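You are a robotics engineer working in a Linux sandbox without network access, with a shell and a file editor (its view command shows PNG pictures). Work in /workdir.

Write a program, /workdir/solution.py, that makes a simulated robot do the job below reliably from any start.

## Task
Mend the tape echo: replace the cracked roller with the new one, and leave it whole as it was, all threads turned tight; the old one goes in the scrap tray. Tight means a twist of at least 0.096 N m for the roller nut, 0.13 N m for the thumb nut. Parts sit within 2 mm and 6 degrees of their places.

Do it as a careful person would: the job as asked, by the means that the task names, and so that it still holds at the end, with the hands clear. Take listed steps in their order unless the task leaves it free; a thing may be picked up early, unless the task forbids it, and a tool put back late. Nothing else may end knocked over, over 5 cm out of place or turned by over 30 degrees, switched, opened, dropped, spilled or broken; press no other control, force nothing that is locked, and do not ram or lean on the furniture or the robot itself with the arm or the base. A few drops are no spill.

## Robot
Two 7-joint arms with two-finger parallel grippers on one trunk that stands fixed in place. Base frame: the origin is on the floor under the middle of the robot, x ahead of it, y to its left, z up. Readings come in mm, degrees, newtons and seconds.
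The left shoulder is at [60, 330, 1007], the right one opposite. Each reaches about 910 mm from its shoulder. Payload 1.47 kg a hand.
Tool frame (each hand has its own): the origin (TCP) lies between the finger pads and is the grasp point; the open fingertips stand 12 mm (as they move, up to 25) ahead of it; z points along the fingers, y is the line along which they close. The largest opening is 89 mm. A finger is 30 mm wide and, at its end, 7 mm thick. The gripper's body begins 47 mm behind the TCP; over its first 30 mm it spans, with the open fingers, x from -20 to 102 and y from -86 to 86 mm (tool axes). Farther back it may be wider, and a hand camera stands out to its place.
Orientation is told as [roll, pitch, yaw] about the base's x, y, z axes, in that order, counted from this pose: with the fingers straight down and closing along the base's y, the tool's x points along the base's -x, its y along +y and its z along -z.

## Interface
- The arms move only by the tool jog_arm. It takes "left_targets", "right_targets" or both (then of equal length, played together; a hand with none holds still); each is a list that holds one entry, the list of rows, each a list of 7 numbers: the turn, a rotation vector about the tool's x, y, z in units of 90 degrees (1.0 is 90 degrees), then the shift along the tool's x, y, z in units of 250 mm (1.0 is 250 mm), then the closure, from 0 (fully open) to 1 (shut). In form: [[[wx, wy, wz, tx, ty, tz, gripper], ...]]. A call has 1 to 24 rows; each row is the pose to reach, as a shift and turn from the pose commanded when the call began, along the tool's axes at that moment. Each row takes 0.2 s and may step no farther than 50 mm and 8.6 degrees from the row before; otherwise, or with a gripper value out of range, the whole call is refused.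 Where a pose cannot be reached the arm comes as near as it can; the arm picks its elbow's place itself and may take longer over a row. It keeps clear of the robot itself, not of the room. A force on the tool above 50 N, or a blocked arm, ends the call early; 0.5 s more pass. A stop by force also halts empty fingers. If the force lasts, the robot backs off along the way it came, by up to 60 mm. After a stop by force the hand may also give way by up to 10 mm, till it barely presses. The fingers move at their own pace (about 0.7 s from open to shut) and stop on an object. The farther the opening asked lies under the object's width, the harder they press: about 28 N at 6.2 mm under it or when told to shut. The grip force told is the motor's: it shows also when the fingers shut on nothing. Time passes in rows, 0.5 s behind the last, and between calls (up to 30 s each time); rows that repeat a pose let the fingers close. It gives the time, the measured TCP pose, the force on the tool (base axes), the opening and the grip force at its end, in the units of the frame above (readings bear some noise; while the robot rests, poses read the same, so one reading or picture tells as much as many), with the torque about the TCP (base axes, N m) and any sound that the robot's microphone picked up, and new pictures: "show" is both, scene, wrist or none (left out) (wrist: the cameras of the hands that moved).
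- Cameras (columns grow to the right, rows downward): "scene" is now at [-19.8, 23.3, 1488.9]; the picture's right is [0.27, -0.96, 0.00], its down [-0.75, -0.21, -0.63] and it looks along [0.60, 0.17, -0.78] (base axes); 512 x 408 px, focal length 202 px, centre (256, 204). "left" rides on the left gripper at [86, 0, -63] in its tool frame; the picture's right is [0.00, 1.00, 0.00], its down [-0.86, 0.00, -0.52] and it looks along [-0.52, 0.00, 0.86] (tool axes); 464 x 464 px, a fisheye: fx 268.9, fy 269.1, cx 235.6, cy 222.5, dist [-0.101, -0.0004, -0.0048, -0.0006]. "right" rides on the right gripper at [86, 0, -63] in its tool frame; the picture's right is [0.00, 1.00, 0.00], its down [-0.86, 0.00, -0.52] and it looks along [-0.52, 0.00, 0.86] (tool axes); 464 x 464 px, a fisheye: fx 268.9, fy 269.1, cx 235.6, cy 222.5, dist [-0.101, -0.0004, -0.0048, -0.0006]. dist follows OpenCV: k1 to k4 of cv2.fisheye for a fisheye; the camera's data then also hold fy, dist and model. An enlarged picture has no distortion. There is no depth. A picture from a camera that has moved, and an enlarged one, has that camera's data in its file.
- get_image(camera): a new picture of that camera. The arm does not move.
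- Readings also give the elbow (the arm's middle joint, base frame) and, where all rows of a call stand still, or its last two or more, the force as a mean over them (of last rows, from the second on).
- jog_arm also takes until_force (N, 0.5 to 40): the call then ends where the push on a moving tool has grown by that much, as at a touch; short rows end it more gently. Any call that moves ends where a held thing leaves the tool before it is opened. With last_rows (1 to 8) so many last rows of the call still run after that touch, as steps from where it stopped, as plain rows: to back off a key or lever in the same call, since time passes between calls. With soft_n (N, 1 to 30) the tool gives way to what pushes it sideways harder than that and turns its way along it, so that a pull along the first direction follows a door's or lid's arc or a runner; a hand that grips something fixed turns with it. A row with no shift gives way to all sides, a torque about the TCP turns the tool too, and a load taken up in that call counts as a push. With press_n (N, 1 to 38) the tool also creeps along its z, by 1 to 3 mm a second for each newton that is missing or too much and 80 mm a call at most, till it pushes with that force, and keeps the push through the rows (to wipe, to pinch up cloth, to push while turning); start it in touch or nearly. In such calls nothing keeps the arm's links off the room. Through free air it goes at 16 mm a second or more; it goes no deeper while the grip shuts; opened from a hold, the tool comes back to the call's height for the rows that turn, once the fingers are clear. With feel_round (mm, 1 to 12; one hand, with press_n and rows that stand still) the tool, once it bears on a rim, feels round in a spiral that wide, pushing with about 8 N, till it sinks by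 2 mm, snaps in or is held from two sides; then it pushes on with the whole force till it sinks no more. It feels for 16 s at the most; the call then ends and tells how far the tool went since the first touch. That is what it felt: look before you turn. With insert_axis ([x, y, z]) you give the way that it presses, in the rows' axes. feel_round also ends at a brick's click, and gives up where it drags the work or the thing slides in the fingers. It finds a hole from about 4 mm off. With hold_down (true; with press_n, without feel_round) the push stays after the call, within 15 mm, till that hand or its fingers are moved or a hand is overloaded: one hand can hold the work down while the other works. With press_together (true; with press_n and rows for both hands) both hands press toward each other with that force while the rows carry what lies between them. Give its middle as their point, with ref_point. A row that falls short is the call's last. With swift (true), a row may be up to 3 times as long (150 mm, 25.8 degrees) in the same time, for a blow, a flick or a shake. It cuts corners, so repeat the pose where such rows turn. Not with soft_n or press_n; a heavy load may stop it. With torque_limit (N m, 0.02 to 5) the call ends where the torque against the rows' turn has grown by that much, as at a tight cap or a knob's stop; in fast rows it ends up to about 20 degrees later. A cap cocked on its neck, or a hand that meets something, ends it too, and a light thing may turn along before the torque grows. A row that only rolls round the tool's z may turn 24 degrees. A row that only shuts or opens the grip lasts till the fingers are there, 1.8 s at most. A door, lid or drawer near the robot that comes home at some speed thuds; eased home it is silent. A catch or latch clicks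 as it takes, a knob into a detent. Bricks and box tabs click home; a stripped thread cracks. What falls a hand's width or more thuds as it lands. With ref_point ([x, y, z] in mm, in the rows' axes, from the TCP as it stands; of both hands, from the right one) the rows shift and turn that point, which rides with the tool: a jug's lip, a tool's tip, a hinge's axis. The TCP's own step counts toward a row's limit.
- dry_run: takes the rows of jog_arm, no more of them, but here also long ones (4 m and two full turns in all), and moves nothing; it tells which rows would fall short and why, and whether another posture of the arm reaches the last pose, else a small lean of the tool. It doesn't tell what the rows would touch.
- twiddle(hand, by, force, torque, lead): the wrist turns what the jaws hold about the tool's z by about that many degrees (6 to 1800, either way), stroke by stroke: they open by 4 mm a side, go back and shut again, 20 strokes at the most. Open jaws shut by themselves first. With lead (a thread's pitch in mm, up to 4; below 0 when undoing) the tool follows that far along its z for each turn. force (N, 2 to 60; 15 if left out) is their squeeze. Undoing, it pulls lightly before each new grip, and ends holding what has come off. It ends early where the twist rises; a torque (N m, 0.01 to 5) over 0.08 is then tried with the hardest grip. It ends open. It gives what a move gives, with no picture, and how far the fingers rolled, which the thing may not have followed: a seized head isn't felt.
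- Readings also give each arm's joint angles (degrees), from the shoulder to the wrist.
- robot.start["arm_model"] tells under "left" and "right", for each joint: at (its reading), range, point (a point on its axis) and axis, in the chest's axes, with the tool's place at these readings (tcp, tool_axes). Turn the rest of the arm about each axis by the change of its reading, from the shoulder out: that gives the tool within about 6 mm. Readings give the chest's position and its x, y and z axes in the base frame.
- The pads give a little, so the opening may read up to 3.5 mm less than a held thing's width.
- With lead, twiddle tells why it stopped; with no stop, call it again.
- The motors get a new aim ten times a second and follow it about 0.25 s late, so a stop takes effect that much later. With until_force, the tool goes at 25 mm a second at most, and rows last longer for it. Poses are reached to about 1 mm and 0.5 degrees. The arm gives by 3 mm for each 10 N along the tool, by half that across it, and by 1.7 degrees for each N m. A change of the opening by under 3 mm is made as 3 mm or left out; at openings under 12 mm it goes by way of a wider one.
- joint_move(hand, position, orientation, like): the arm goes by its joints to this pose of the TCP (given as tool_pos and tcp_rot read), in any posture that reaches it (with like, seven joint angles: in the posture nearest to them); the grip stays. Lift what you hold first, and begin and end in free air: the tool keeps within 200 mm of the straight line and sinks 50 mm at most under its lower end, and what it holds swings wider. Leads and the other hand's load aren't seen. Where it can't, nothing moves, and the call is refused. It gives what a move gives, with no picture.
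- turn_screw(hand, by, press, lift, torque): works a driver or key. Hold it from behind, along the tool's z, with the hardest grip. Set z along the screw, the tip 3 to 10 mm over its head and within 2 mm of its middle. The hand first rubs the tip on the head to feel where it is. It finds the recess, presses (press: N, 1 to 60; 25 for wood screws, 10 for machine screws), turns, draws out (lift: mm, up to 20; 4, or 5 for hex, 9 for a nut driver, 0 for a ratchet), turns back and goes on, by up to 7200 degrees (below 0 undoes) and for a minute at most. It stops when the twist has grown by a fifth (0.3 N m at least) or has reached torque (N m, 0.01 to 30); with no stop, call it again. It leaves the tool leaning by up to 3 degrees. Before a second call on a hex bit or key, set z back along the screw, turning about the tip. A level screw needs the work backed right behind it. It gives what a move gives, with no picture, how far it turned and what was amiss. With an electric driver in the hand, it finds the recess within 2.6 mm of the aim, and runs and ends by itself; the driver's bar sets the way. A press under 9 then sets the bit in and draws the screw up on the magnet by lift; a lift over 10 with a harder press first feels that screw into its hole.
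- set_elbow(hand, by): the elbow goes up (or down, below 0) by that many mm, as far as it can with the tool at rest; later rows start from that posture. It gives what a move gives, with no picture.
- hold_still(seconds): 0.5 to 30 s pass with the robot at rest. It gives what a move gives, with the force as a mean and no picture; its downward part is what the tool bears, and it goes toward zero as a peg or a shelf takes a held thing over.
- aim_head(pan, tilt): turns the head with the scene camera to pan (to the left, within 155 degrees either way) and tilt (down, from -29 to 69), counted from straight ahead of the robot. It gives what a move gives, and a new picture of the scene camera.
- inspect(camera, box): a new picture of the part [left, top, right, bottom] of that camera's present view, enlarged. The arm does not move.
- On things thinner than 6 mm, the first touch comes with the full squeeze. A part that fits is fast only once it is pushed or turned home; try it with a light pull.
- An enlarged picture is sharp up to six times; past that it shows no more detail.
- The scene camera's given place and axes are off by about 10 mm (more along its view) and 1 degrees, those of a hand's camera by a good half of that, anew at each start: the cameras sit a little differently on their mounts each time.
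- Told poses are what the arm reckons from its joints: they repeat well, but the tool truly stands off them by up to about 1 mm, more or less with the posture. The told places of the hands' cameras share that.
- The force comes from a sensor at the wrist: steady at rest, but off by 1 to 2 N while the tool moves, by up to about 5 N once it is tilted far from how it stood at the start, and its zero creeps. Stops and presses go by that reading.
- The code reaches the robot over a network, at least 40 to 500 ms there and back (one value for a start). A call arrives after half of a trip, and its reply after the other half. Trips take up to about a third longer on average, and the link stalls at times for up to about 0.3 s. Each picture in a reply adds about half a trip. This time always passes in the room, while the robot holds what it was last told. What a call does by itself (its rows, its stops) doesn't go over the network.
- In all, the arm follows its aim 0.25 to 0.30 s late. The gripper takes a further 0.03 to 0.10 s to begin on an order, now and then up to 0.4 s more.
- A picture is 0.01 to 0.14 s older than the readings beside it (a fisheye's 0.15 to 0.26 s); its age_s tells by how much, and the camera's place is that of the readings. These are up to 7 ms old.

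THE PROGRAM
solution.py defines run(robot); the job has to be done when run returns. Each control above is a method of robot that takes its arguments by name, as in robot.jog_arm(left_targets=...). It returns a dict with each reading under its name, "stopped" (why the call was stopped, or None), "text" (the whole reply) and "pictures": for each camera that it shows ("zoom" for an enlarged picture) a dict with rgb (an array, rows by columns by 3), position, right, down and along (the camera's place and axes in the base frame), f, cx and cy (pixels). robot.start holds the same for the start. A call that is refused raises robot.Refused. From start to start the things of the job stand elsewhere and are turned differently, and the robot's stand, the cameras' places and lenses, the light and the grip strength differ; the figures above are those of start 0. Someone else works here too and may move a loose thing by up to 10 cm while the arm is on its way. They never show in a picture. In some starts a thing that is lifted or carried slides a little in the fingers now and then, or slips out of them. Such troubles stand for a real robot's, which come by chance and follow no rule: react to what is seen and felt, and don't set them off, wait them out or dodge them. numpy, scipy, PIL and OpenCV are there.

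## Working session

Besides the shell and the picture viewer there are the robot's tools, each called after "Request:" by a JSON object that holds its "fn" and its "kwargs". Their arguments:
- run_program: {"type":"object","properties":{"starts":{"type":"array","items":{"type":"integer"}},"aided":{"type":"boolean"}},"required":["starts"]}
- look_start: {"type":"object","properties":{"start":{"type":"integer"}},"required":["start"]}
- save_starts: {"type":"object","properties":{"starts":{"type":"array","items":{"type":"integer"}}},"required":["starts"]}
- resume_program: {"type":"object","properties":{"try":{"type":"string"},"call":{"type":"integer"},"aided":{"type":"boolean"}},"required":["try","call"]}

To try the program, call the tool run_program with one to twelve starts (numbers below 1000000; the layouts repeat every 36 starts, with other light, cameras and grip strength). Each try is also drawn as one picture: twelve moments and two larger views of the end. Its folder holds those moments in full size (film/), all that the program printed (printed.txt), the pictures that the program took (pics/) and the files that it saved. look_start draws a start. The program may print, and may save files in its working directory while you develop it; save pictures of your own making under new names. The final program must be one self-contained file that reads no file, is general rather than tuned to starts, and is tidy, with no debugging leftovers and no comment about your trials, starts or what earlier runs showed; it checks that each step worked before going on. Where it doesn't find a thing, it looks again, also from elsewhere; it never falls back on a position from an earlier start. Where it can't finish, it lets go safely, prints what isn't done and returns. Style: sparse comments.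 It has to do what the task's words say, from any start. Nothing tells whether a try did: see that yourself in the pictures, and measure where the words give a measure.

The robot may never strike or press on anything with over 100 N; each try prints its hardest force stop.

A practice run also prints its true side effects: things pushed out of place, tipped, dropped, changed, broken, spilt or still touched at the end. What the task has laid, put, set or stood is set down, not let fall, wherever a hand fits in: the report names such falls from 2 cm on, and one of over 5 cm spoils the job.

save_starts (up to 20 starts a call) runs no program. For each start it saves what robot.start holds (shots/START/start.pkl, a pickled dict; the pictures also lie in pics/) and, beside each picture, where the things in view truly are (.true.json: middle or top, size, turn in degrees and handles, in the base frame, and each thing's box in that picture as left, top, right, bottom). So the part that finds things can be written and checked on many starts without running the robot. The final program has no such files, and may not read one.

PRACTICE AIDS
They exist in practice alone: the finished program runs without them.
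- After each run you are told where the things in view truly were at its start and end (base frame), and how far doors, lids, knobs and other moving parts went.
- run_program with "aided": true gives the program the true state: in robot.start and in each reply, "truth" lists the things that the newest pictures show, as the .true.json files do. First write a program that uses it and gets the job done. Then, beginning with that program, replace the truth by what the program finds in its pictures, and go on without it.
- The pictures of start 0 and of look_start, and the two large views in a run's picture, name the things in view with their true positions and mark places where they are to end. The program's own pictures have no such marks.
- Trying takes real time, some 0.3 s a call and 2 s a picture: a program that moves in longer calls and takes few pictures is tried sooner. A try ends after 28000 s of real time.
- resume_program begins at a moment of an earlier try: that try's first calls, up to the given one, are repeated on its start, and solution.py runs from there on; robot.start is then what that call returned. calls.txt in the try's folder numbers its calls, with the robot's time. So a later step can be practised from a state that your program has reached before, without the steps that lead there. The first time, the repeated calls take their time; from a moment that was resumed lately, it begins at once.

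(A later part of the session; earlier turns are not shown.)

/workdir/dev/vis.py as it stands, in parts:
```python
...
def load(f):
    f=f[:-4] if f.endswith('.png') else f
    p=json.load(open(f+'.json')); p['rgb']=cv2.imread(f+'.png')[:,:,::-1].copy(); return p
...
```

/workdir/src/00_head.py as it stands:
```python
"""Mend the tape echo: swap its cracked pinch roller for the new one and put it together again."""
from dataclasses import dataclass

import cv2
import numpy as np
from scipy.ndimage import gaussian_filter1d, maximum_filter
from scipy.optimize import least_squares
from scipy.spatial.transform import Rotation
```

```bash
cd /workdir; cat dev/base.py; echo ======; cat dev/cal.py; echo =====; cat dev/vis.py; echo ====; cat dev/mont.py
```

```text
import numpy as np, cv2, json
from scipy.spatial.transform import Rotation as Rot
np.set_printoptions(precision=2, suppress=True, linewidth=200)
DOWN=np.diag([-1.,1.,-1.])
def ori(yaw=0,pitch=0,roll=0): return Rot.from_euler('xyz',[roll,pitch,yaw],degrees=True).as_matrix()@DOWN
class Dev:
    def __init__(s,robot):
        s.r=robot; s.last=robot.start; s.n=0
        s.g={h:(1 if robot.start[h+'_finger_force']>5 else max(0,min(1,1-robot.start[h+'_opening']/89))) for h in('left','right')}
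        s.cmd={h:s.pose(h) for h in('left','right')}
    def pose(s,h):
        return np.array(s.last[h+'_tool_pos'],float), Rot.from_euler('xyz',s.last[h+'_tcp_rot'],degrees=True).as_matrix()@DOWN
    def say(s,h,tag=''):
        r=s.last
        print(s.n,tag,h[0],'t',r['time_s'],'p',r[h+'_tool_pos'],r[h+'_tcp_rot'],'F',r[h+'_force'],'M',r[h+'_moment'],'op',r[h+'_opening'],r[h+'_finger_force'],'j7',r[h+'_joint angles'][6])
        s.extra()
    def extra(s):
        for l in s.last['text'].split('\n'):
            if not l.startswith(('left_','right_','chest','head pan','time_s','stops so far','left joints allow','right joints allow')): print('   >',l[:230].replace('the force on the tool changed by as much as was asked; the commanded pose now lies on the row\'s line, as far along as the tool got','touch'))
    def call(s,name,**k):
        r=getattr(s.r,name)(**k); s.n+=1
        if 'left_tool_pos' in r: s.last=r
        if name in('twiddle','joint_move','set_elbow'):
            s.cmd[k['hand']]=s.pose(k['hand']); s.say(k['hand'],name)
            h=k['hand']; s.g[h]=1 if r[h+'_finger_force']>5 else max(0,1-r[h+'_opening']/89)
        return r
    def move(s,h,p=None,R=None,open=None,step=40,hold=0,tag='',quiet=False,**k):
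        p0,R0=s.cmd[h]
        p=p0 if p is None else np.array(p,float); R=R0 if R is None else R
        if open is not None: s.g[h]=max(0,min(1,1-open/89))
        d=R0.T@(p-p0); w=Rot.from_matrix(R0.T@R).as_rotvec(degrees=True)
        n=int(max(1,np.ceil(np.linalg.norm(d)/step),np.ceil(np.linalg.norm(w)/8.4)))
        if n>24:
            f=24/n*0.99
            s.move(h,p0+(p-p0)*f,R0@Rot.from_rotvec(w*f,degrees=True).as_matrix(),step=step,tag=tag,quiet=True,**k)
            if s.last['stopped']: s.say(h,tag); return s.last
            return s.move(h,p,R,step=step,hold=hold,tag=tag,quiet=quiet,**k)
        rows=[list(w*i/n/90)+list(d*i/n/250)+[s.g[h]] for i in range(1,n+1)]
        rows+=[rows[-1]]*min(hold,24-n)
        r=s.call('jog_arm',**{h+'_targets':[[[float(x) for x in r] for r in rows]]},**k)
        s.cmd[h]=s.pose(h) if (r['stopped'] or 'press_n' in k or 'soft_n' in k) else (p,R)
        if not quiet: s.say(h,tag)
        return r
    def rel(s,h,d,**k): return s.move(h,s.cmd[h][0]+np.array(d,float),**k)
    def exact(s,h,p,R,n=2,**k):
        s.move(h,p,R,**k)
        for i in range(n):
            pm,Rm=s.pose(h); pc,Rc=s.cmd[h]
            s.move(h,pc+np.array(p)-pm,R@Rm.T@Rc,tag='  fix')
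    def zoom(s,h,P,half=50):
        p,R=s.pose(h)
        c=p+R@np.array([86,0,-63.]); A=np.array([[0,1,0],[-.8554,0,-.5179],[-.5179,0,.8554]])@R.T
        v=A@(np.array(P)-c); th=np.arctan2(np.hypot(v[0],v[1]),v[2]); rr=269*th*(1-.101*th*th)
        u=np.array([235.6,222.5])+rr*v[:2]/max(1e-9,np.hypot(v[0],v[1]))
        u=np.clip(u,half,464-half); s.n+=1
        return s.r.inspect(camera=h,box=[int(u[0]-half),int(u[1]-half),int(u[0]-half)+2*half,int(u[1]-half)+2*half])
    def truth(s,h,names=None):
        r=s.call('get_image',camera=h)
        for t in r.get('truth',[]):
            if names is None or any(n in t['name'] for n in names): print('   T',t['name'],t.get('centre'),t['size'],t['yaw'],t.get('tilt'),t.get('foot_top_z'))
    def unwind(s,h,yaw=0,j=-100):
        p,R=s.cmd[h]; sg=1 if h=='left' else -1
        now=Rot.from_matrix(R@DOWN).as_euler('xyz',degrees=True)[2]
        j7=s.last[h+'_joint angles'][6]
        c=[(yaw-now+180)%360-180+k for k in(-360,0,360)]
        t=min(c,key=lambda t:abs(j7+sg*t-j))
        n=int(np.ceil(abs(t)/23))
        if n==0: return
        rows=[[0,0,-t*i/n/90,0,0,0,s.g[h]] for i in range(1,n+1)]
        s.call('jog_arm',**{h+'_targets':[rows]})
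        s.cmd[h]=(p,R@Rot.from_euler('z',-t,degrees=True).as_matrix()); s.say(h,'unwind')
    def roll(s,h,a,dz=0,pre=0,post=0,open=None,per=23.5,tag='',**k):
        if open is not None: s.g[h]=max(0,min(1,1-open/89))
        p,R=s.cmd[h]; n=int(np.ceil(abs(a)/per))
        rows=[[0,0,0,0,0,0,s.g[h]]]*pre+[[0,0,a*i/n/90,0,0,dz*i/n/250,s.g[h]] for i in range(1,n+1)]
        rows+=[rows[-1]]*post
        r=s.call('jog_arm',**{h+'_targets':[rows]},**k)
        s.cmd[h]=s.pose(h) if (r['stopped'] or 'press_n' in k or 'soft_n' in k) else (p+R[:,2]*dz,R@Rot.from_euler('z',a,degrees=True).as_matrix())
        s.say(h,f'roll {a} {tag}'); return r
======
import sys,glob; sys.path.insert(0,'dev')
from vis import load
exec(open('src/00_head.py').read()+open('src/10_view.py').read())
np.set_printoptions(precision=2, suppress=True, linewidth=200)
def coarse(v,c,radii,half=14):
    step=.25; g=level_grid(c,half+max(radii)+2,step); col,sh=v.sample(g); f=edge_field(col,sh,1.3)
    w=spokes(72)[:,:2]; s=match_edges(f,np.vstack([w*r/step for r in radii]),np.vstack([w]*len(radii)),np.ones(72*len(radii))/72/len(radii))
    i=np.unravel_index(s.argmax(),s.shape); return g[i],s[i]
def calib(pics,c,extra=False):
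    obs=[]
    for p in pics:
        v=View(p); q,s=coarse(v,c,[3.2,11.1]); q,r,sh=trace_circle(v,q,3.2); obs.append((p,v.project(q),r,sh,s))
    def res(x):
        out=[(View(p,x[:6]).project([x[6],x[7],c[2]])-u)*View(p).grain(c) for p,u,*_ in obs]
        return np.concatenate(out+[x[:3]/.6*.08,x[3:6]/5*.08])
    r=least_squares(res,np.r_[np.zeros(6),c[:2]])
    return r.x,r.fun[:-6],obs
if __name__=='__main__':
  for s,nuts in((1,[(640,-145),(640,5)]),(4,[(640,-45),(640,105)]),(5,[(640,-95),(640,55)]),(13,[(690,-45),(690,105)])):
    fs=sorted(glob.glob(f'runs/011_start{s}/pics/*zoom.png'))
    for k in(0,1):
        pics=[load(f) for f in fs[2+7*k:9+7*k]]; c=np.array([*nuts[k],851.])
        x,r,obs=calib(pics,c)
        print(s,k,x[:6],'nut err',x[6:]-c[:2],'rms %.3f max %.3f'%(r.std(),abs(r).max()),'score',np.array([o[4] for o in obs]).min().round(2),'share',np.array([o[3] for o in obs]).min().round(2))
        print('    r bore',np.array([trace_circle(View(p,x[:6]),[*x[6:],851],3.2)[1] for p in pics]),'top',np.array([trace_circle(View(p,x[:6]),[*x[6:],851],10.9,.4)[1] for p in pics]))
        if k==0:
            import json
            t=[t for t in json.load(open(f'shots/{s}/pics/000_right.true.json'))['things'] if t['name']=='new roller'][0]['centre']
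            v=View(load(fs[0]),x[:6]); q,sc=coarse(v,[t[0],t[1],754],[6.3]); q,r,sh=trace_circle(v,q,6.3); print('    roller err',q[:2]-t[:2],r,sh)
=====
import numpy as np, cv2, json
def load(f):
    f=f[:-4] if f.endswith('.png') else f
    p=json.load(open(f+'.json')); p['rgb']=cv2.imread(f+'.png')[:,:,::-1].copy(); return p
def project(p,P):
    A=np.array([p['right'],p['down'],p['along']],float); v=(np.asarray(P,float)-np.array(p['position']))@A.T
    if p.get('model')=='fisheye':
        r=np.hypot(v[...,0],v[...,1]); th=np.arctan2(r,v[...,2]); k=p['dist']
        s=th*(1+k[0]*th**2+k[1]*th**4+k[2]*th**6+k[3]*th**8)/np.maximum(r,1e-9); s=np.where(th<1.25,s,1e3)
    else: s=np.where(v[...,2]>1,1/np.maximum(v[...,2],1),1e3)
    return np.stack([p['cx']+p['f']*s*v[...,0],p['cy']+p.get('fy',p['f'])*s*v[...,1]],-1)
def ortho(p,z,x0,x1,y0,y1,res,grid=0):
    X,Y=np.meshgrid(np.arange(x1,x0,-res),np.arange(y1,y0,-res),indexing='ij')
    u=project(p,np.stack([X,Y,np.full(X.shape,z)],-1)).astype(np.float32)
    im=cv2.remap(p['rgb'],u[...,0],u[...,1],cv2.INTER_CUBIC)[:,:,::-1].copy()
    if grid:
        for x in range(int(np.ceil(x0/grid))*grid,int(x1),grid):
            r=int((x1-x)/res); cv2.line(im,(0,r),(8,r),(0,255,255),1); cv2.putText(im,str(x),(10,r+4),0,.35,(0,255,255),1)
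        for y in range(int(np.ceil(y0/grid))*grid,int(y1),grid):
            c=int((y1-y)/res); cv2.line(im,(c,0),(c,8),(0,255,255),1); cv2.putText(im,str(y),(c-10,20),0,.35,(0,255,255),1)
    return im
def ray(p,u,v):
    d=np.array([(u-p['cx'])/p['f'],(v-p['cy'])/p['f'],1.]); d=d@np.array([p['right'],p['down'],p['along']]); return np.array(p['position']),d/np.linalg.norm(d)
def onz(p,u,v,z):
    o,d=ray(p,u,v); return o+d*(z-o[2])/d[2]
====
import sys,cv2,numpy as np
# mont.py cols size files...
cols=int(sys.argv[1]); sz=int(sys.argv[2]); fs=sys.argv[3:]
ims=[]
for f in fs:
    im=cv2.imread(f); k=sz/max(im.shape[:2]); im=cv2.resize(im,None,fx=k,fy=k,interpolation=cv2.INTER_AREA if k<1 else cv2.INTER_CUBIC)
    c=np.zeros((sz,sz,3),np.uint8); c[:im.shape[0],:im.shape[1]]=im[:sz,:sz]
    cv2.putText(c,'/'.join(f.split('/')[-3::2])[-26:-4],(2,12),0,0.4,(0,255,255),1); ims.append(c)
while len(ims)%cols: ims.append(np.zeros_like(ims[0]))
cv2.imwrite('/tmp/m.png',np.vstack([np.hstack(ims[i:i+cols]) for i in range(0,len(ims),cols)]))
```

View /workdir/start0/pics/000_scene.png

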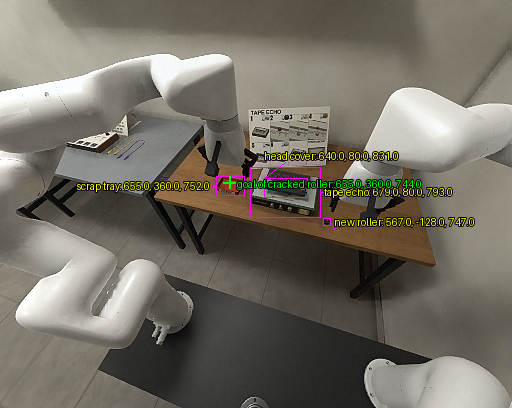

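```bash
cd /workdir; ls runs/011_start1/pics | grep png | tr '\n' ' '; echo; ls runs/007_start0/pics | grep png | tr '\n' ' '; echo; ls runs/006_start0/pics | grep png | tr '\n' ' '; echo; cat dev/e9.py; python3 - <<'E'
import json
for s in range(20):
    import glob
    d={}
    for f in glob.glob(f'shots/{s}/pics/*.true.json'):
        for t in json.load(open(f))['things']: d[t['name']]=t
    print(s,{k:[round(x) for x in v.get('centre',[0])] for k,v in d.items() if k in('head cover','new roller','scrap tray','leaflet')})
print(d.keys())
E
```

```text
000_left.png 000_right.png 000_scene.png 002_left.png 005_right.png 006_right.png 008_right.png 010_zoom.png 011_right.png 016_zoom.png 017_right.png 020_right.png 022_right.png 030_zoom.png 032_zoom.png 035_zoom.png 039_zoom.png 042_zoom.png 045_zoom.png 048_zoom.png 057_zoom.png 059_zoom.png 063_zoom.png 066_zoom.png 070_zoom.png 072_zoom.png 076_zoom.png 085_scene.png 086_zoom.png 
107_zoom.png 122_right.png 125_zoom.png 131_zoom.png 135_zoom.png 140_zoom.png 146_zoom.png 151_zoom.png 157_zoom.png 163_zoom.png 167_zoom.png 169_zoom.png 171_zoom.png 174_zoom.png 176_right.png 
085_zoom.png 089_zoom.png 093_left.png 096_right.png 097_zoom.png 099_zoom.png 100_zoom.png 102_zoom.png 103_scene.png 105_zoom.png 
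import time
def run(robot):
    d=Dev(robot); t0=time.time()
    T=robot.start['truth']
    nuts=sorted([t['centre'] for t in T if t['name']=='thumb nut'],key=lambda c:c[1])
    X,Y=nuts[0][0],(nuts[0][1]+nuts[1][1])/2
    d.move('left',[X-70,Y+260,980],ori(20),hold=1); d.truth('left',['zz'])
    d.move('right',[X-70,Y-260,980],ori(-25),hold=1); d.truth('right',['new'])
    def roller():
        r=d.call('get_image',camera='right'); t=[t for t in r['truth'] if t['name']=='new roller']
        print('   ROLLER',t and (t[0]['centre'],t[0]['tilt']),d.pose('right')[0]); return t[0]['centre'] if t else None
    h='right'; c=roller()
    if c and np.hypot(c[0]-60,c[1]+330)<715 and c[1]<Y-215:
        d.move(h,[c[0],c[1],860],ori(-25),open=42,hold=1); c=roller()
        d.move(h,[c[0],c[1],810],ori(-25),hold=1); d.zoom(h,[c[0],c[1],750],45); c=roller()
        d.move(h,[c[0],c[1],770],ori(-25),step=10); d.move(h,open=0,hold=2)
        d.move(h,[c[0],c[1],900],ori(-25),hold=1); d.zoom(h,[c[0],c[1],880],45); roller()
        d.move(h,[X-20,Y-120,900],ori(-25),hold=1); roller()
        d.move(h,[X-60,Y-280,900],ori(-25),hold=1); roller()
        d.move(h,[X-60,Y-280,785],ori(-25)); d.rel(h,[0,0,-25],step=2,until_force=3); d.move(h,open=42,hold=2)
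        d.move(h,[X-60,Y-280,980],ori(-25))
    for h,c,sg in(('right',nuts[0],-1),('left',nuts[1],1)):
        if np.hypot(c[0]-60,c[1]-sg*330)>705: continue
        c=np.array([c[0],c[1],851.])
        d.move(h,c+[-30,0,80],ori(),open=70,hold=1); d.zoom(h,c,45)
        d.move(h,c+[0,0,40],ori(),hold=1); d.zoom(h,c,45)
        for yaw in(60,120,180):
            d.unwind(h,sg*yaw,-140+yaw); d.move(h,c+[0,0,40],ori(sg*yaw),hold=1,quiet=True); d.zoom(h,c,45)
        d.move(h,c+[-30,0,80],ori(sg*180),hold=1); d.zoom(h,c,45)
        d.unwind(h,sg*90,-50); d.move(h,c+[-30,0,80],ori(sg*90),hold=1); d.zoom(h,c,45)
        d.unwind(h,0); d.move(h,c+[0,0,35],ori(),open=8,hold=3); d.rel(h,[0,0,-14],step=1.5,until_force=2.5,tag='TOUCH')
        d.rel(h,[0,0,15]); d.move(h,[X-120,Y+sg*260,980],ori(sg*20))
    d.move('right',[480,-200,1000],ori(0),open=40)
    d.call('aim_head',pan=-25,tilt=40); d.call('inspect',camera='scene',box=[196,154,316,274])
    print('real',time.time()-t0)
0 {'new roller': [567, -128, 747], 'head cover': [640, 80, 831], 'scrap tray': [655, 360, 752]}
1 {'new roller': [634, -318, 747], 'head cover': [640, -70, 831]}
2 {'new roller': [614, -218, 747], 'head cover': [640, -20, 831]}
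3 {'new roller': [640, -259, 747], 'head cover': [640, -70, 831], 'scrap tray': [655, 210, 752]}
4 {'new roller': [648, -199, 747], 'head cover': [640, 30, 831]}
5 {'new roller': [628, -304, 747], 'head cover': [640, -20, 831], 'scrap tray': [655, 260, 752]}
6 {'new roller': [800, -291, 747], 'head cover': [640, -20, 831]}
7 {'new roller': [530, -260, 747], 'head cover': [640, -70, 831]}
8 {'new roller': [571, -97, 747], 'head cover': [690, 80, 831]}
9 {'new roller': [683, -323, 747], 'head cover': [640, -20, 831], 'scrap tray': [655, 260, 752]}
10 {'new roller': [650, -259, 747], 'head cover': [690, -70, 831]}
11 {'new roller': [529, -166, 747], 'head cover': [640, 80, 831], 'scrap tray': [655, 360, 752]}
12 {'new roller': [641, -292, 747], 'head cover': [640, -70, 831]}
13 {'new roller': [641, -235, 747], 'head cover': [690, 30, 831]}
14 {'new roller': [554, -268, 747], 'head cover': [640, 80, 831], 'scrap tray': [655, 360, 752]}
15 {'new roller': [780, -181, 747], 'head cover': [640, 80, 831], 'scrap tray': [655, 360, 752]}
16 {'new roller': [566, -172, 747], 'head cover': [640, 30, 831], 'scrap tray': [655, 310, 752]}
17 {'new roller': [655, -313, 747], 'head cover': [640, -70, 831], 'scrap tray': [655, 210, 752]}
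18 {'new roller': [683, -259, 747], 'head cover': [690, -20, 831], 'scrap tray': [705, 260, 752]}
19 {'new roller': [761, -434, 747], 'head cover': [640, -120, 831], 'scrap tray': [655, 160, 752]}
dict_keys(['new roller', 'head cover', 'thumb nut', 'echo scrap', 'scrap tray', 'tape echo'])
```

```bash
cd /workdir; python3 dev/mont.py 4 400 runs/011_start1/pics/{002_left,005_right,008_right,010_zoom,016_zoom,017_right,030_zoom,032_zoom}.png runs/006_start0/pics/{093_left,096_right,097_zoom,105_zoom}.png
```

```text
(no output)
```

View /tmp/m.png

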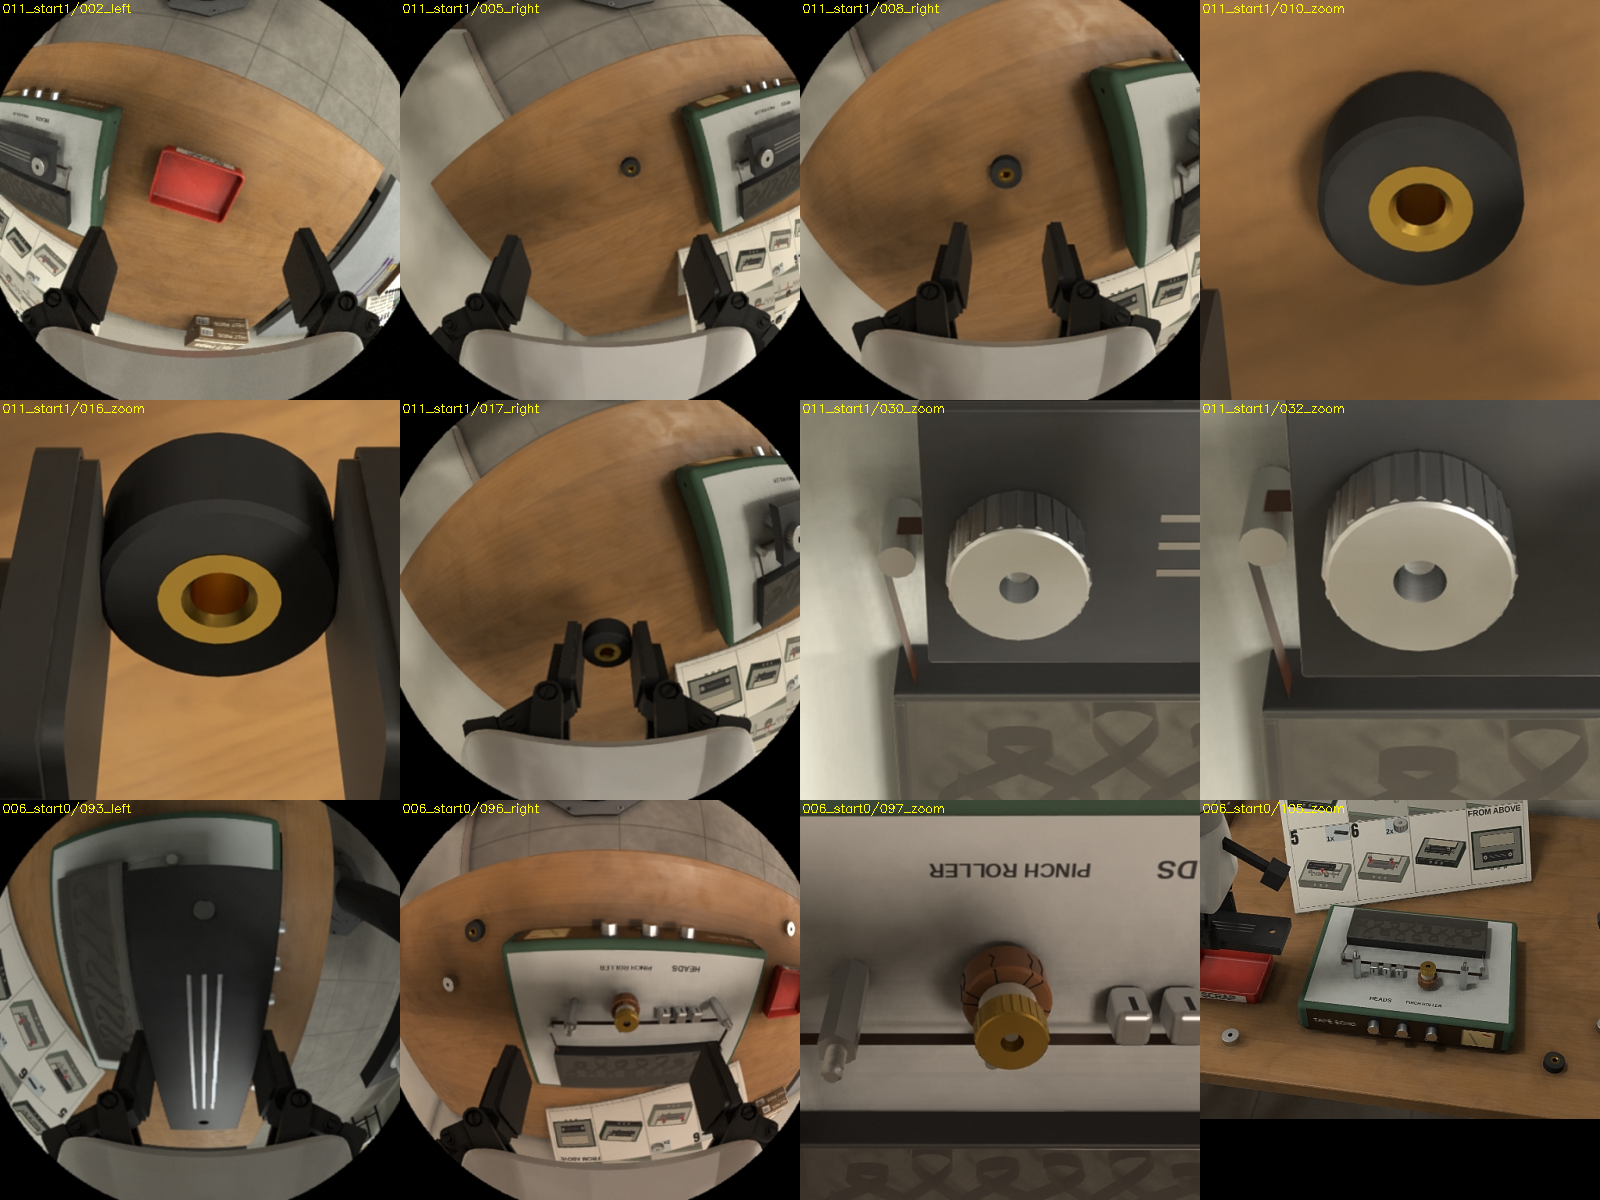

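```bash
cd /workdir; ls runs/011_start1 runs/007_start0; python3 dev/mont.py 4 400 runs/011_start1/pics/086_zoom.png runs/007_start0/pics/{107,125,131,135,140,146,151,157,163,167,169}_zoom.png; grep -rh leaflet runs/*/*.txt | head; python3 - <<'E'
import pickle,json,glob
s=pickle.load(open('shots/0/start.pkl','rb'))
print(s.keys()); print(json.dumps(s['arm_model']['right'])[:1500]); print(s['text'][-900:])
for f in sorted(glob.glob('runs/*/pics/*.true.json'))[:0]: pass
for k in range(20):
    s=pickle.load(open(f'shots/{k}/start.pkl','rb')); print(k,s['chest position'],s['left_tool_pos'],s['left_tcp_rot'],s['left_joint angles'][6],s['right_tool_pos'],s['right_tcp_rot'],s['right_joint angles'][6])
E
```

```text
runs/007_start0:
calls.txt
film
film.png
pics
printed.txt
solution.py

runs/011_start1:
calls.txt
film
film.png
pics
printed.txt
solution.py
   T {'name': 'leaflet', 'centre': [977.0, 134.0, 873.0], 'size': [420.0, 193.0, 265.0], 'yaw': -70.0, 'tilt': 0, 'foot_top_z': [740.0, 1005.0]}
   T leaflet [977.0, 134.0, 873.0] [420.0, 193.0, 265.0] -70.0 0 [740.0, 1005.0]
   T leaflet [977.0, 134.0, 873.0] [420.0, 193.0, 265.0] -70.0 0 [740.0, 1005.0]
dict_keys(['stopped', 'text', 'time_s', 'left_tool_pos', 'left_tcp_rot', 'left_force', 'left_moment', 'left_opening', 'left_finger_force', 'left_joint angles', 'left_elbow', 'right_tool_pos', 'right_tcp_rot', 'right_force', 'right_moment', 'right_opening', 'right_finger_force', 'right_joint angles', 'right_elbow', 'chest position', 'chest axes', 'head pan, tilt', 'pictures', 'arm_model'])
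{"at": [57.25, -22.19, -19.37, 119.93, -7.31, 81.17, -139.68], "range": [[-175.0, 175.0], [-116.0, 118.0], [-175.0, 175.0], [-3.0, 181.0], [-175.0, 175.0], [-95.0, 178.0], [-175.0, 175.0]], "point": [[60.0, -330.0, 0.0], [60.0, -330.0, 0.0], [0.1, -423.1, 271.3], [39.6, -393.9, 290.0], [312.9, -174.7, 313.5], [312.9, -174.7, 313.5], [370.9, -125.5, 216.5]], "axis": [[0.0, 0.0, 1.0], [-0.841, 0.541, 0.0], [-0.2043, -0.3176, 0.926], [-0.6273, 0.7687, 0.1253], [0.7532, 0.6396, -0.1534], [-0.6474, 0.7622, -0.0005], [0.0004, -0.0002, -1.0]], "slides": [false, false, false, false, false, false, false], "tcp": [371.0, -125.5, 66.7], "tool_axes": [[-1.0, -0.0004, -0.0004], [-0.0004, 1.0, -0.0002], [0.0004, -0.0002, -1.0]]}
time_s: 0.0
left_tool_pos: [404.6, 224.3, 1087.5]
left_tcp_rot: [0.2, -0.1, 0.0]
left_force: [-0.1, 0.0, 0.0]
left_moment: [0.01, -0.02, 0.0]
left_opening: 88.7
left_finger_force: 0.1
left_joint angles: [84.3, -39.3, -46.3, 117.8, -27.5, 91.5, -135.5]
left_elbow: [82.0, 489.9, 1257.0]
right_tool_pos: [371.1, -125.5, 1073.9]
right_tcp_rot: [0.0, 0.0, 0.0]
right_force: [0.0, 0.0, 0.0]
right_moment: [0.0, 0.01, 0.0]
right_opening: 88.7
right_finger_force: 0.1
right_joint angles: [57.3, -22.2, -19.4, 119.9, -7.3, 81.2, -139.7]
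right_elbow: [40.1, -393.9, 1297.1]
chest position: [-0.1, -0.1, 1007.0]
chest axes: [[1.0, 0.0, 0.0], [0.0, 1.0, 0.0], [0.0, 0.0, 1.0]]
head pan, tilt: [15.8, 51.1]
0 [-0.1, -0.1, 1007.0] [404.6, 224.3, 1087.5] [0.2, -0.1, 0.0] -135.5 [371.1, -125.5, 1073.9] [0.0, 0.0, 0.0] -139.7
1 [-0.0, 0.1, 1007.0] [373.5, 118.1, 1130.7] [0.0, -0.1, 0.1] -141.5 [345.6, -184.6, 1105.8] [0.0, 0.0, 0.0] -138.3
2 [0.2, -0.0, 1006.9] [354.7, 165.8, 1120.4] [0.0, 0.0, 0.0] -139.3 [422.3, -188.2, 1053.6] [0.0, -0.1, 0.0] -138.8
3 [-0.1, -0.1, 1007.0] [444.0, 130.9, 1050.0] [0.1, 0.0, 0.0] -149.8 [417.8, -199.0, 1077.2] [0.0, -0.1, -0.1] -139.2
4 [-0.1, 0.1, 1006.9] [358.4, 157.4, 1136.2] [0.0, 0.0, 0.0] -139.2 [372.9, -119.3, 1134.0] [0.0, 0.0, 0.1] -139.9
5 [0.1, 0.2, 1006.9] [421.3, 192.1, 1053.3] [0.0, 0.0, 0.0] -147.8 [371.6, -124.0, 1127.3] [0.0, -0.1, -0.1] -139.8
6 [0.1, 0.0, 1007.0] [366.0, 138.8, 1100.5] [-0.1, 0.0, 0.0] -138.8 [425.6, -179.5, 1051.6] [0.0, 0.1, 0.0] -138.8
7 [0.2, -0.1, 1007.0] [371.7, 123.8, 1101.7] [0.0, 0.0, 0.0] -141.1 [421.7, -190.9, 1034.9] [0.0, 0.0, 0.1] -139.1
8 [-0.1, 0.1, 1007.0] [387.0, 253.3, 1101.7] [0.0, -0.1, 0.0] -134.2 [444.7, -128.2, 1055.2] [0.0, 0.0, 0.0] -149.0
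9 [0.0, -0.0, 1006.9] [416.2, 202.9, 1082.2] [0.1, -0.1, -0.1] -140.0 [369.5, -129.2, 1116.0] [0.0, 0.0, 0.0] -140.4
10 [0.1, -0.1, 1007.1] [380.5, 93.0, 1099.4] [0.0, 0.0, 0.0] -140.7 [350.8, -172.2, 1097.7] [0.1, 0.1, 0.0] -137.9
11 [-0.1, -0.0, 1007.0] [386.1, 254.8, 1052.8] [0.1, -0.1, 0.1] -133.9 [380.7, -93.6, 1118.5] [0.0, 0.0, 0.0] -141.4
12 [-0.1, -0.0, 1007.0] [382.2, 90.4, 1134.6] [-0.1, 0.0, 0.1] -141.8 [329.4, -211.7, 1136.1] [0.0, 0.0, 0.0] -137.6
13 [0.1, 0.0, 1007.0] [398.3, 235.6, 1105.2] [0.0, 0.0, 0.0] -157.9 [366.6, -136.3, 1106.7] [0.0, 0.0, 0.0] -140.0
14 [-0.1, 0.1, 1007.0] [409.7, 286.1, 1028.8] [0.0, 0.0, 0.0] -164.6 [431.2, -168.6, 1064.2] [0.0, -0.1, 0.0] -139.5
15 [-0.1, 0.1, 1006.9] [454.0, 322.5, 1055.6] [0.1, 0.1, 0.1] -157.5 [381.3, -87.2, 1109.3] [0.0, 0.0, 0.0] -141.4
16 [-0.1, -0.1, 1006.9] [421.6, 190.9, 1040.9] [0.0, -0.1, 0.0] -140.1 [446.3, -121.5, 1044.4] [0.0, 0.0, 0.0] -149.8
17 [-0.2, 0.3, 1007.1] [451.8, 100.8, 1039.1] [0.0, 0.0, 0.0] -149.9 [414.4, -206.6, 1091.9] [0.0, 0.0, -0.1] -139.7
18 [0.0, 0.0, 1007.0] [435.6, 156.2, 1063.4] [0.0, 0.0, 0.0] -152.4 [414.3, -206.7, 1056.4] [-0.1, -0.1, -0.1] -138.7
19 [-0.2, -0.0, 1007.1] [449.4, 110.3, 1045.3] [0.0, 0.0, 0.0] -150.7 [320.1, -225.5, 1136.8] [0.0, 0.0, 0.0] -136.8
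```

View /tmp/m.png

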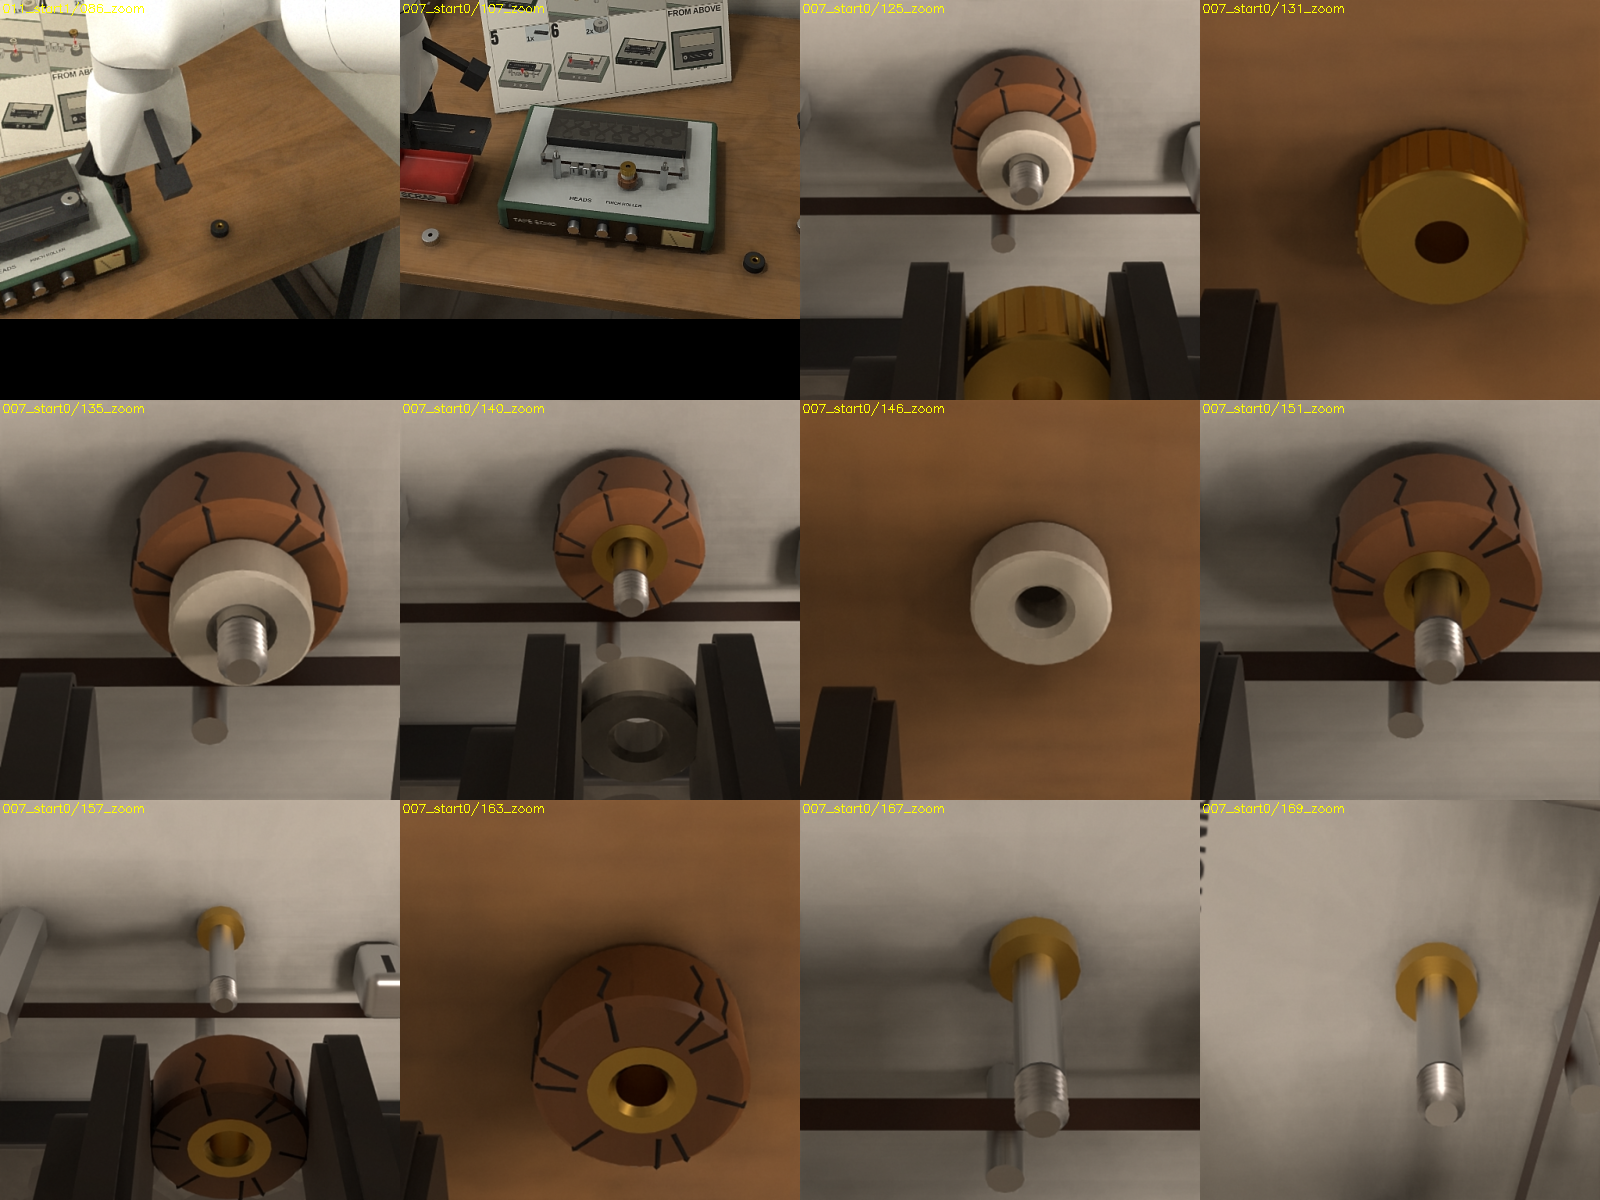

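```bash
cd /workdir; grep -h -A2 "twiddle" runs/00[3-9]_start0/printed.txt runs/010_start0/printed.txt | cut -c1-260 | head -70; echo; grep -h -B1 -A3 -i "felt\|feel\|spiral" runs/0{08,09,10}_start0/printed.txt | cut -c1-300 | head -40; head -12 runs/011_start1/calls.txt | cut -c1-200
```

```text
7 twiddle l t 75.1 p [639.5, 154.9, 867.8] [-0.3, -0.3, -59.9] F [-0.2, 0.0, -0.3] M [0.0, -0.03, 0.0] op 36.0 0.0 j7 159.6
   > fingers rolled: -1020.0
   > strokes: 6
8 twiddle l t 151.6 p [639.3, 154.6, 870.0] [0.5, -0.8, -60.4] F [-0.1, 0.2, 0.1] M [-0.03, -0.02, 0.0] op 36.0 0.1 j7 160.5
   > fingers rolled: -900.0
   > strokes: 6
--
26 twiddle r t 241.5 p [639.7, 5.3, 867.6] [0.0, -0.2, 0.4] F [-0.1, -1.1, 0.0] M [0.16, -0.02, -0.01] op 36.0 0.0 j7 -143.3
   > fingers rolled: -721.0
   > strokes: 6
27 twiddle r t 316.3 p [639.9, 4.9, 870.5] [0.6, 0.1, 20.0] F [0.0, -0.4, -0.2] M [0.05, 0.0, -0.02] op 36.0 0.0 j7 -158.3
   > fingers rolled: -920.0
   > strokes: 6
--
4 twiddle l t 347.2 p [639.5, 153.6, 876.5] [0.1, 0.0, -60.1] F [-0.2, 0.3, 0.0] M [-0.04, -0.02, 0.0] op 23.5 27.5 j7 151.1
   > fingers rolled: -300.0
   > strokes: 2
--
19 twiddle r t 412.1 p [639.7, 5.8, 879.0] [0.1, 0.2, 19.8] F [0.6, -0.7, -0.9] M [0.09, 0.09, -0.01] op 22.9 27.7 j7 -157.5
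   > fingers rolled: -560.0
   > strokes: 4
--
9 twiddle r t 536.7 p [640.3, 55.5, 849.6] [-0.4, 0.0, 20.4] F [0.2, -1.1, -0.5] M [0.16, 0.03, -0.01] op 32.5 0.1 j7 -156.7
   > fingers rolled: -741.0
   > strokes: 6
10 twiddle r t 609.9 p [640.4, 55.4, 852.3] [0.3, -0.7, 20.2] F [0.3, -0.7, -0.3] M [0.08, 0.05, -0.02] op 31.3 0.1 j7 -156.2
   > fingers rolled: -900.0
   > strokes: 6
11 twiddle r t 653.6 p [639.6, 54.8, 858.4] [0.6, -0.7, 20.1] F [0.6, -0.7, -0.7] M [0.09, 0.09, -0.01] op 20.0 27.2 j7 -156.1
   > fingers rolled: -540.0
   > strokes: 4
--
56 twiddle r t 862.4 p [640.0, 55.2, 841.2] [0.0, -0.2, 84.6] F [0.7, -1.1, 0.3] M [0.14, 0.12, 0.0] op 31.6 0.1 j7 123.7
   > fingers rolled: 360.0
   > strokes: 3

   > stopped in row 14 (right hand): touch
30 OFF (0, 1.5, 'feel') r t 781.8 p [635.6, 56.0, 866.2] [0.0, 0.0, -0.1] F [0.6, -1.0, 0.3] M [0.12, 0.08, -0.02] op 27.3 26.6 j7 -135.7
32  r t 786.3 p [636.6, 55.4, 852.9] [-0.2, -0.3, -0.1] F [2.0, -0.5, 0.6] M [0.06, 0.09, -0.01] op 27.3 26.2 j7 -135.3
   > the right tool went since the first touch: [-0.2, -0.7, -6.1]
   > stopped in row 3 (right hand): it sank and bears again, or is held from two sides; the commanded pose is now the measured one
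34 OFF (-2.5, 0, 'feel') r t 789.3 p [633.0, 55.2, 865.7] [-0.2, -0.3, -0.1] F [1.0, -0.9, -0.1] M [0.12, 0.16, -0.02] op 27.3 26.7 j7 -135.2
36  r t 799.7 p [636.3, 55.6, 852.5] [-0.4, -0.7, -0.3] F [1.4, -0.9, 0.5] M [0.12, 0.08, -0.01] op 27.3 26.7 j7 -134.9
   > the right tool went since the first touch: [3.1, 0.3, -8.7]
   > stopped in row 3 (right hand): it sank and bears again, or is held from two sides; the commanded pose is now the measured one
38 OFF (2.5, 2.5, 'feel') r t 802.5 p [637.4, 58.1, 865.9] [0.1, -0.1, -0.3] F [1.0, -0.9, 0.2] M [0.13, 0.15, -0.01] op 27.3 26.1 j7 -135.8
40  r t 809.9 p [636.5, 55.4, 851.6] [0.2, -0.4, 0.1] F [0.8, -0.6, 0.6] M [0.1, 0.05, -0.01] op 27.3 26.9 j7 -135.6
   > the right tool went since the first touch: [-1.4, -2.9, -8.5]
   > stopped in row 3 (right hand): it sank and bears again, or is held from two sides; the commanded pose is now the measured one
--
   > stopped in row 14 (right hand): touch
54 OFF (-2.5, 0, 'feel') r t 833.6 p [637.3, 55.6, 861.2] [0.0, 0.0, -0.1] F [0.8, -0.6, 0.2] M [0.08, 0.13, -0.02] op 16.5 27.6 j7 -136.1
56  r t 846.0 p [639.4, 55.1, 839.4] [0.0, -0.6, 0.0] F [1.1, -1.0, 1.7] M [0.08, 0.11, 0.0] op 16.5 28.3 j7 -135.6
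   > the right tool went since the first touch: [0.5, -0.1, -1.2]
   > stopped in row 3 (right hand): it sank and bears again, or is held from two sides; the commanded pose is now the measured one
--
   > stopped in row 11 (right hand): touch
73 OFF (0, 1.5, 'feel') r t 872.4 p [639.3, 56.7, 861.9] [-0.2, 0.1, 0.0] F [0.7, -0.5, 0.1] M [0.07, 0.12, -0.01] op 20.0 28.2 j7 -136.5
75  r t 879.2 p [640.0, 55.4, 854.7] [0.6, -0.9, 0.0] F [1.8, -0.7, 0.7] M [0.12, 0.13, 0.0] op 20.0 28.6 j7 -136.0
   > the right tool went since the first touch: [-0.3, -0.3, -0.3]
   > stopped in row 3 (right hand): it sank and bears again, or is held from two sides; the commanded pose is now the measured one
77 OFF (-2.5, 0, 'feel') r t 881.9 p [637.8, 55.3, 862.5] [0.0, 0.0, 0.0] F [0.6, -0.7, -0.1] M [0.1, 0.11, -0.01] op 20.0 28.1 j7 -136.4
79  r t 889.5 p [639.0, 55.5, 855.3] [0.7, -0.9, -0.1] F [1.0, -0.1, 0.7] M [0.05, 0.08, -0.02] op 20.0 27.8 j7 -135.8
   > the right tool went since the first touch: [-0.2, -0.2, -0.3]
   > stopped in row 3 (right hand): it sank and bears again, or is held from two sides; the commanded pose is now the measured one
1 2.2 s jog_arm
2 2.4 s get_image
3 5.1 s jog_arm
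4 5.2 s get_image
5 5.5 s get_image
6 7.3 s jog_arm
7 7.5 s get_image
8 8.9 s jog_arm
9 9.1 s inspect
10 9.3 s get_image
11 10.9 s jog_arm
12 12.6 s jog_arm
```

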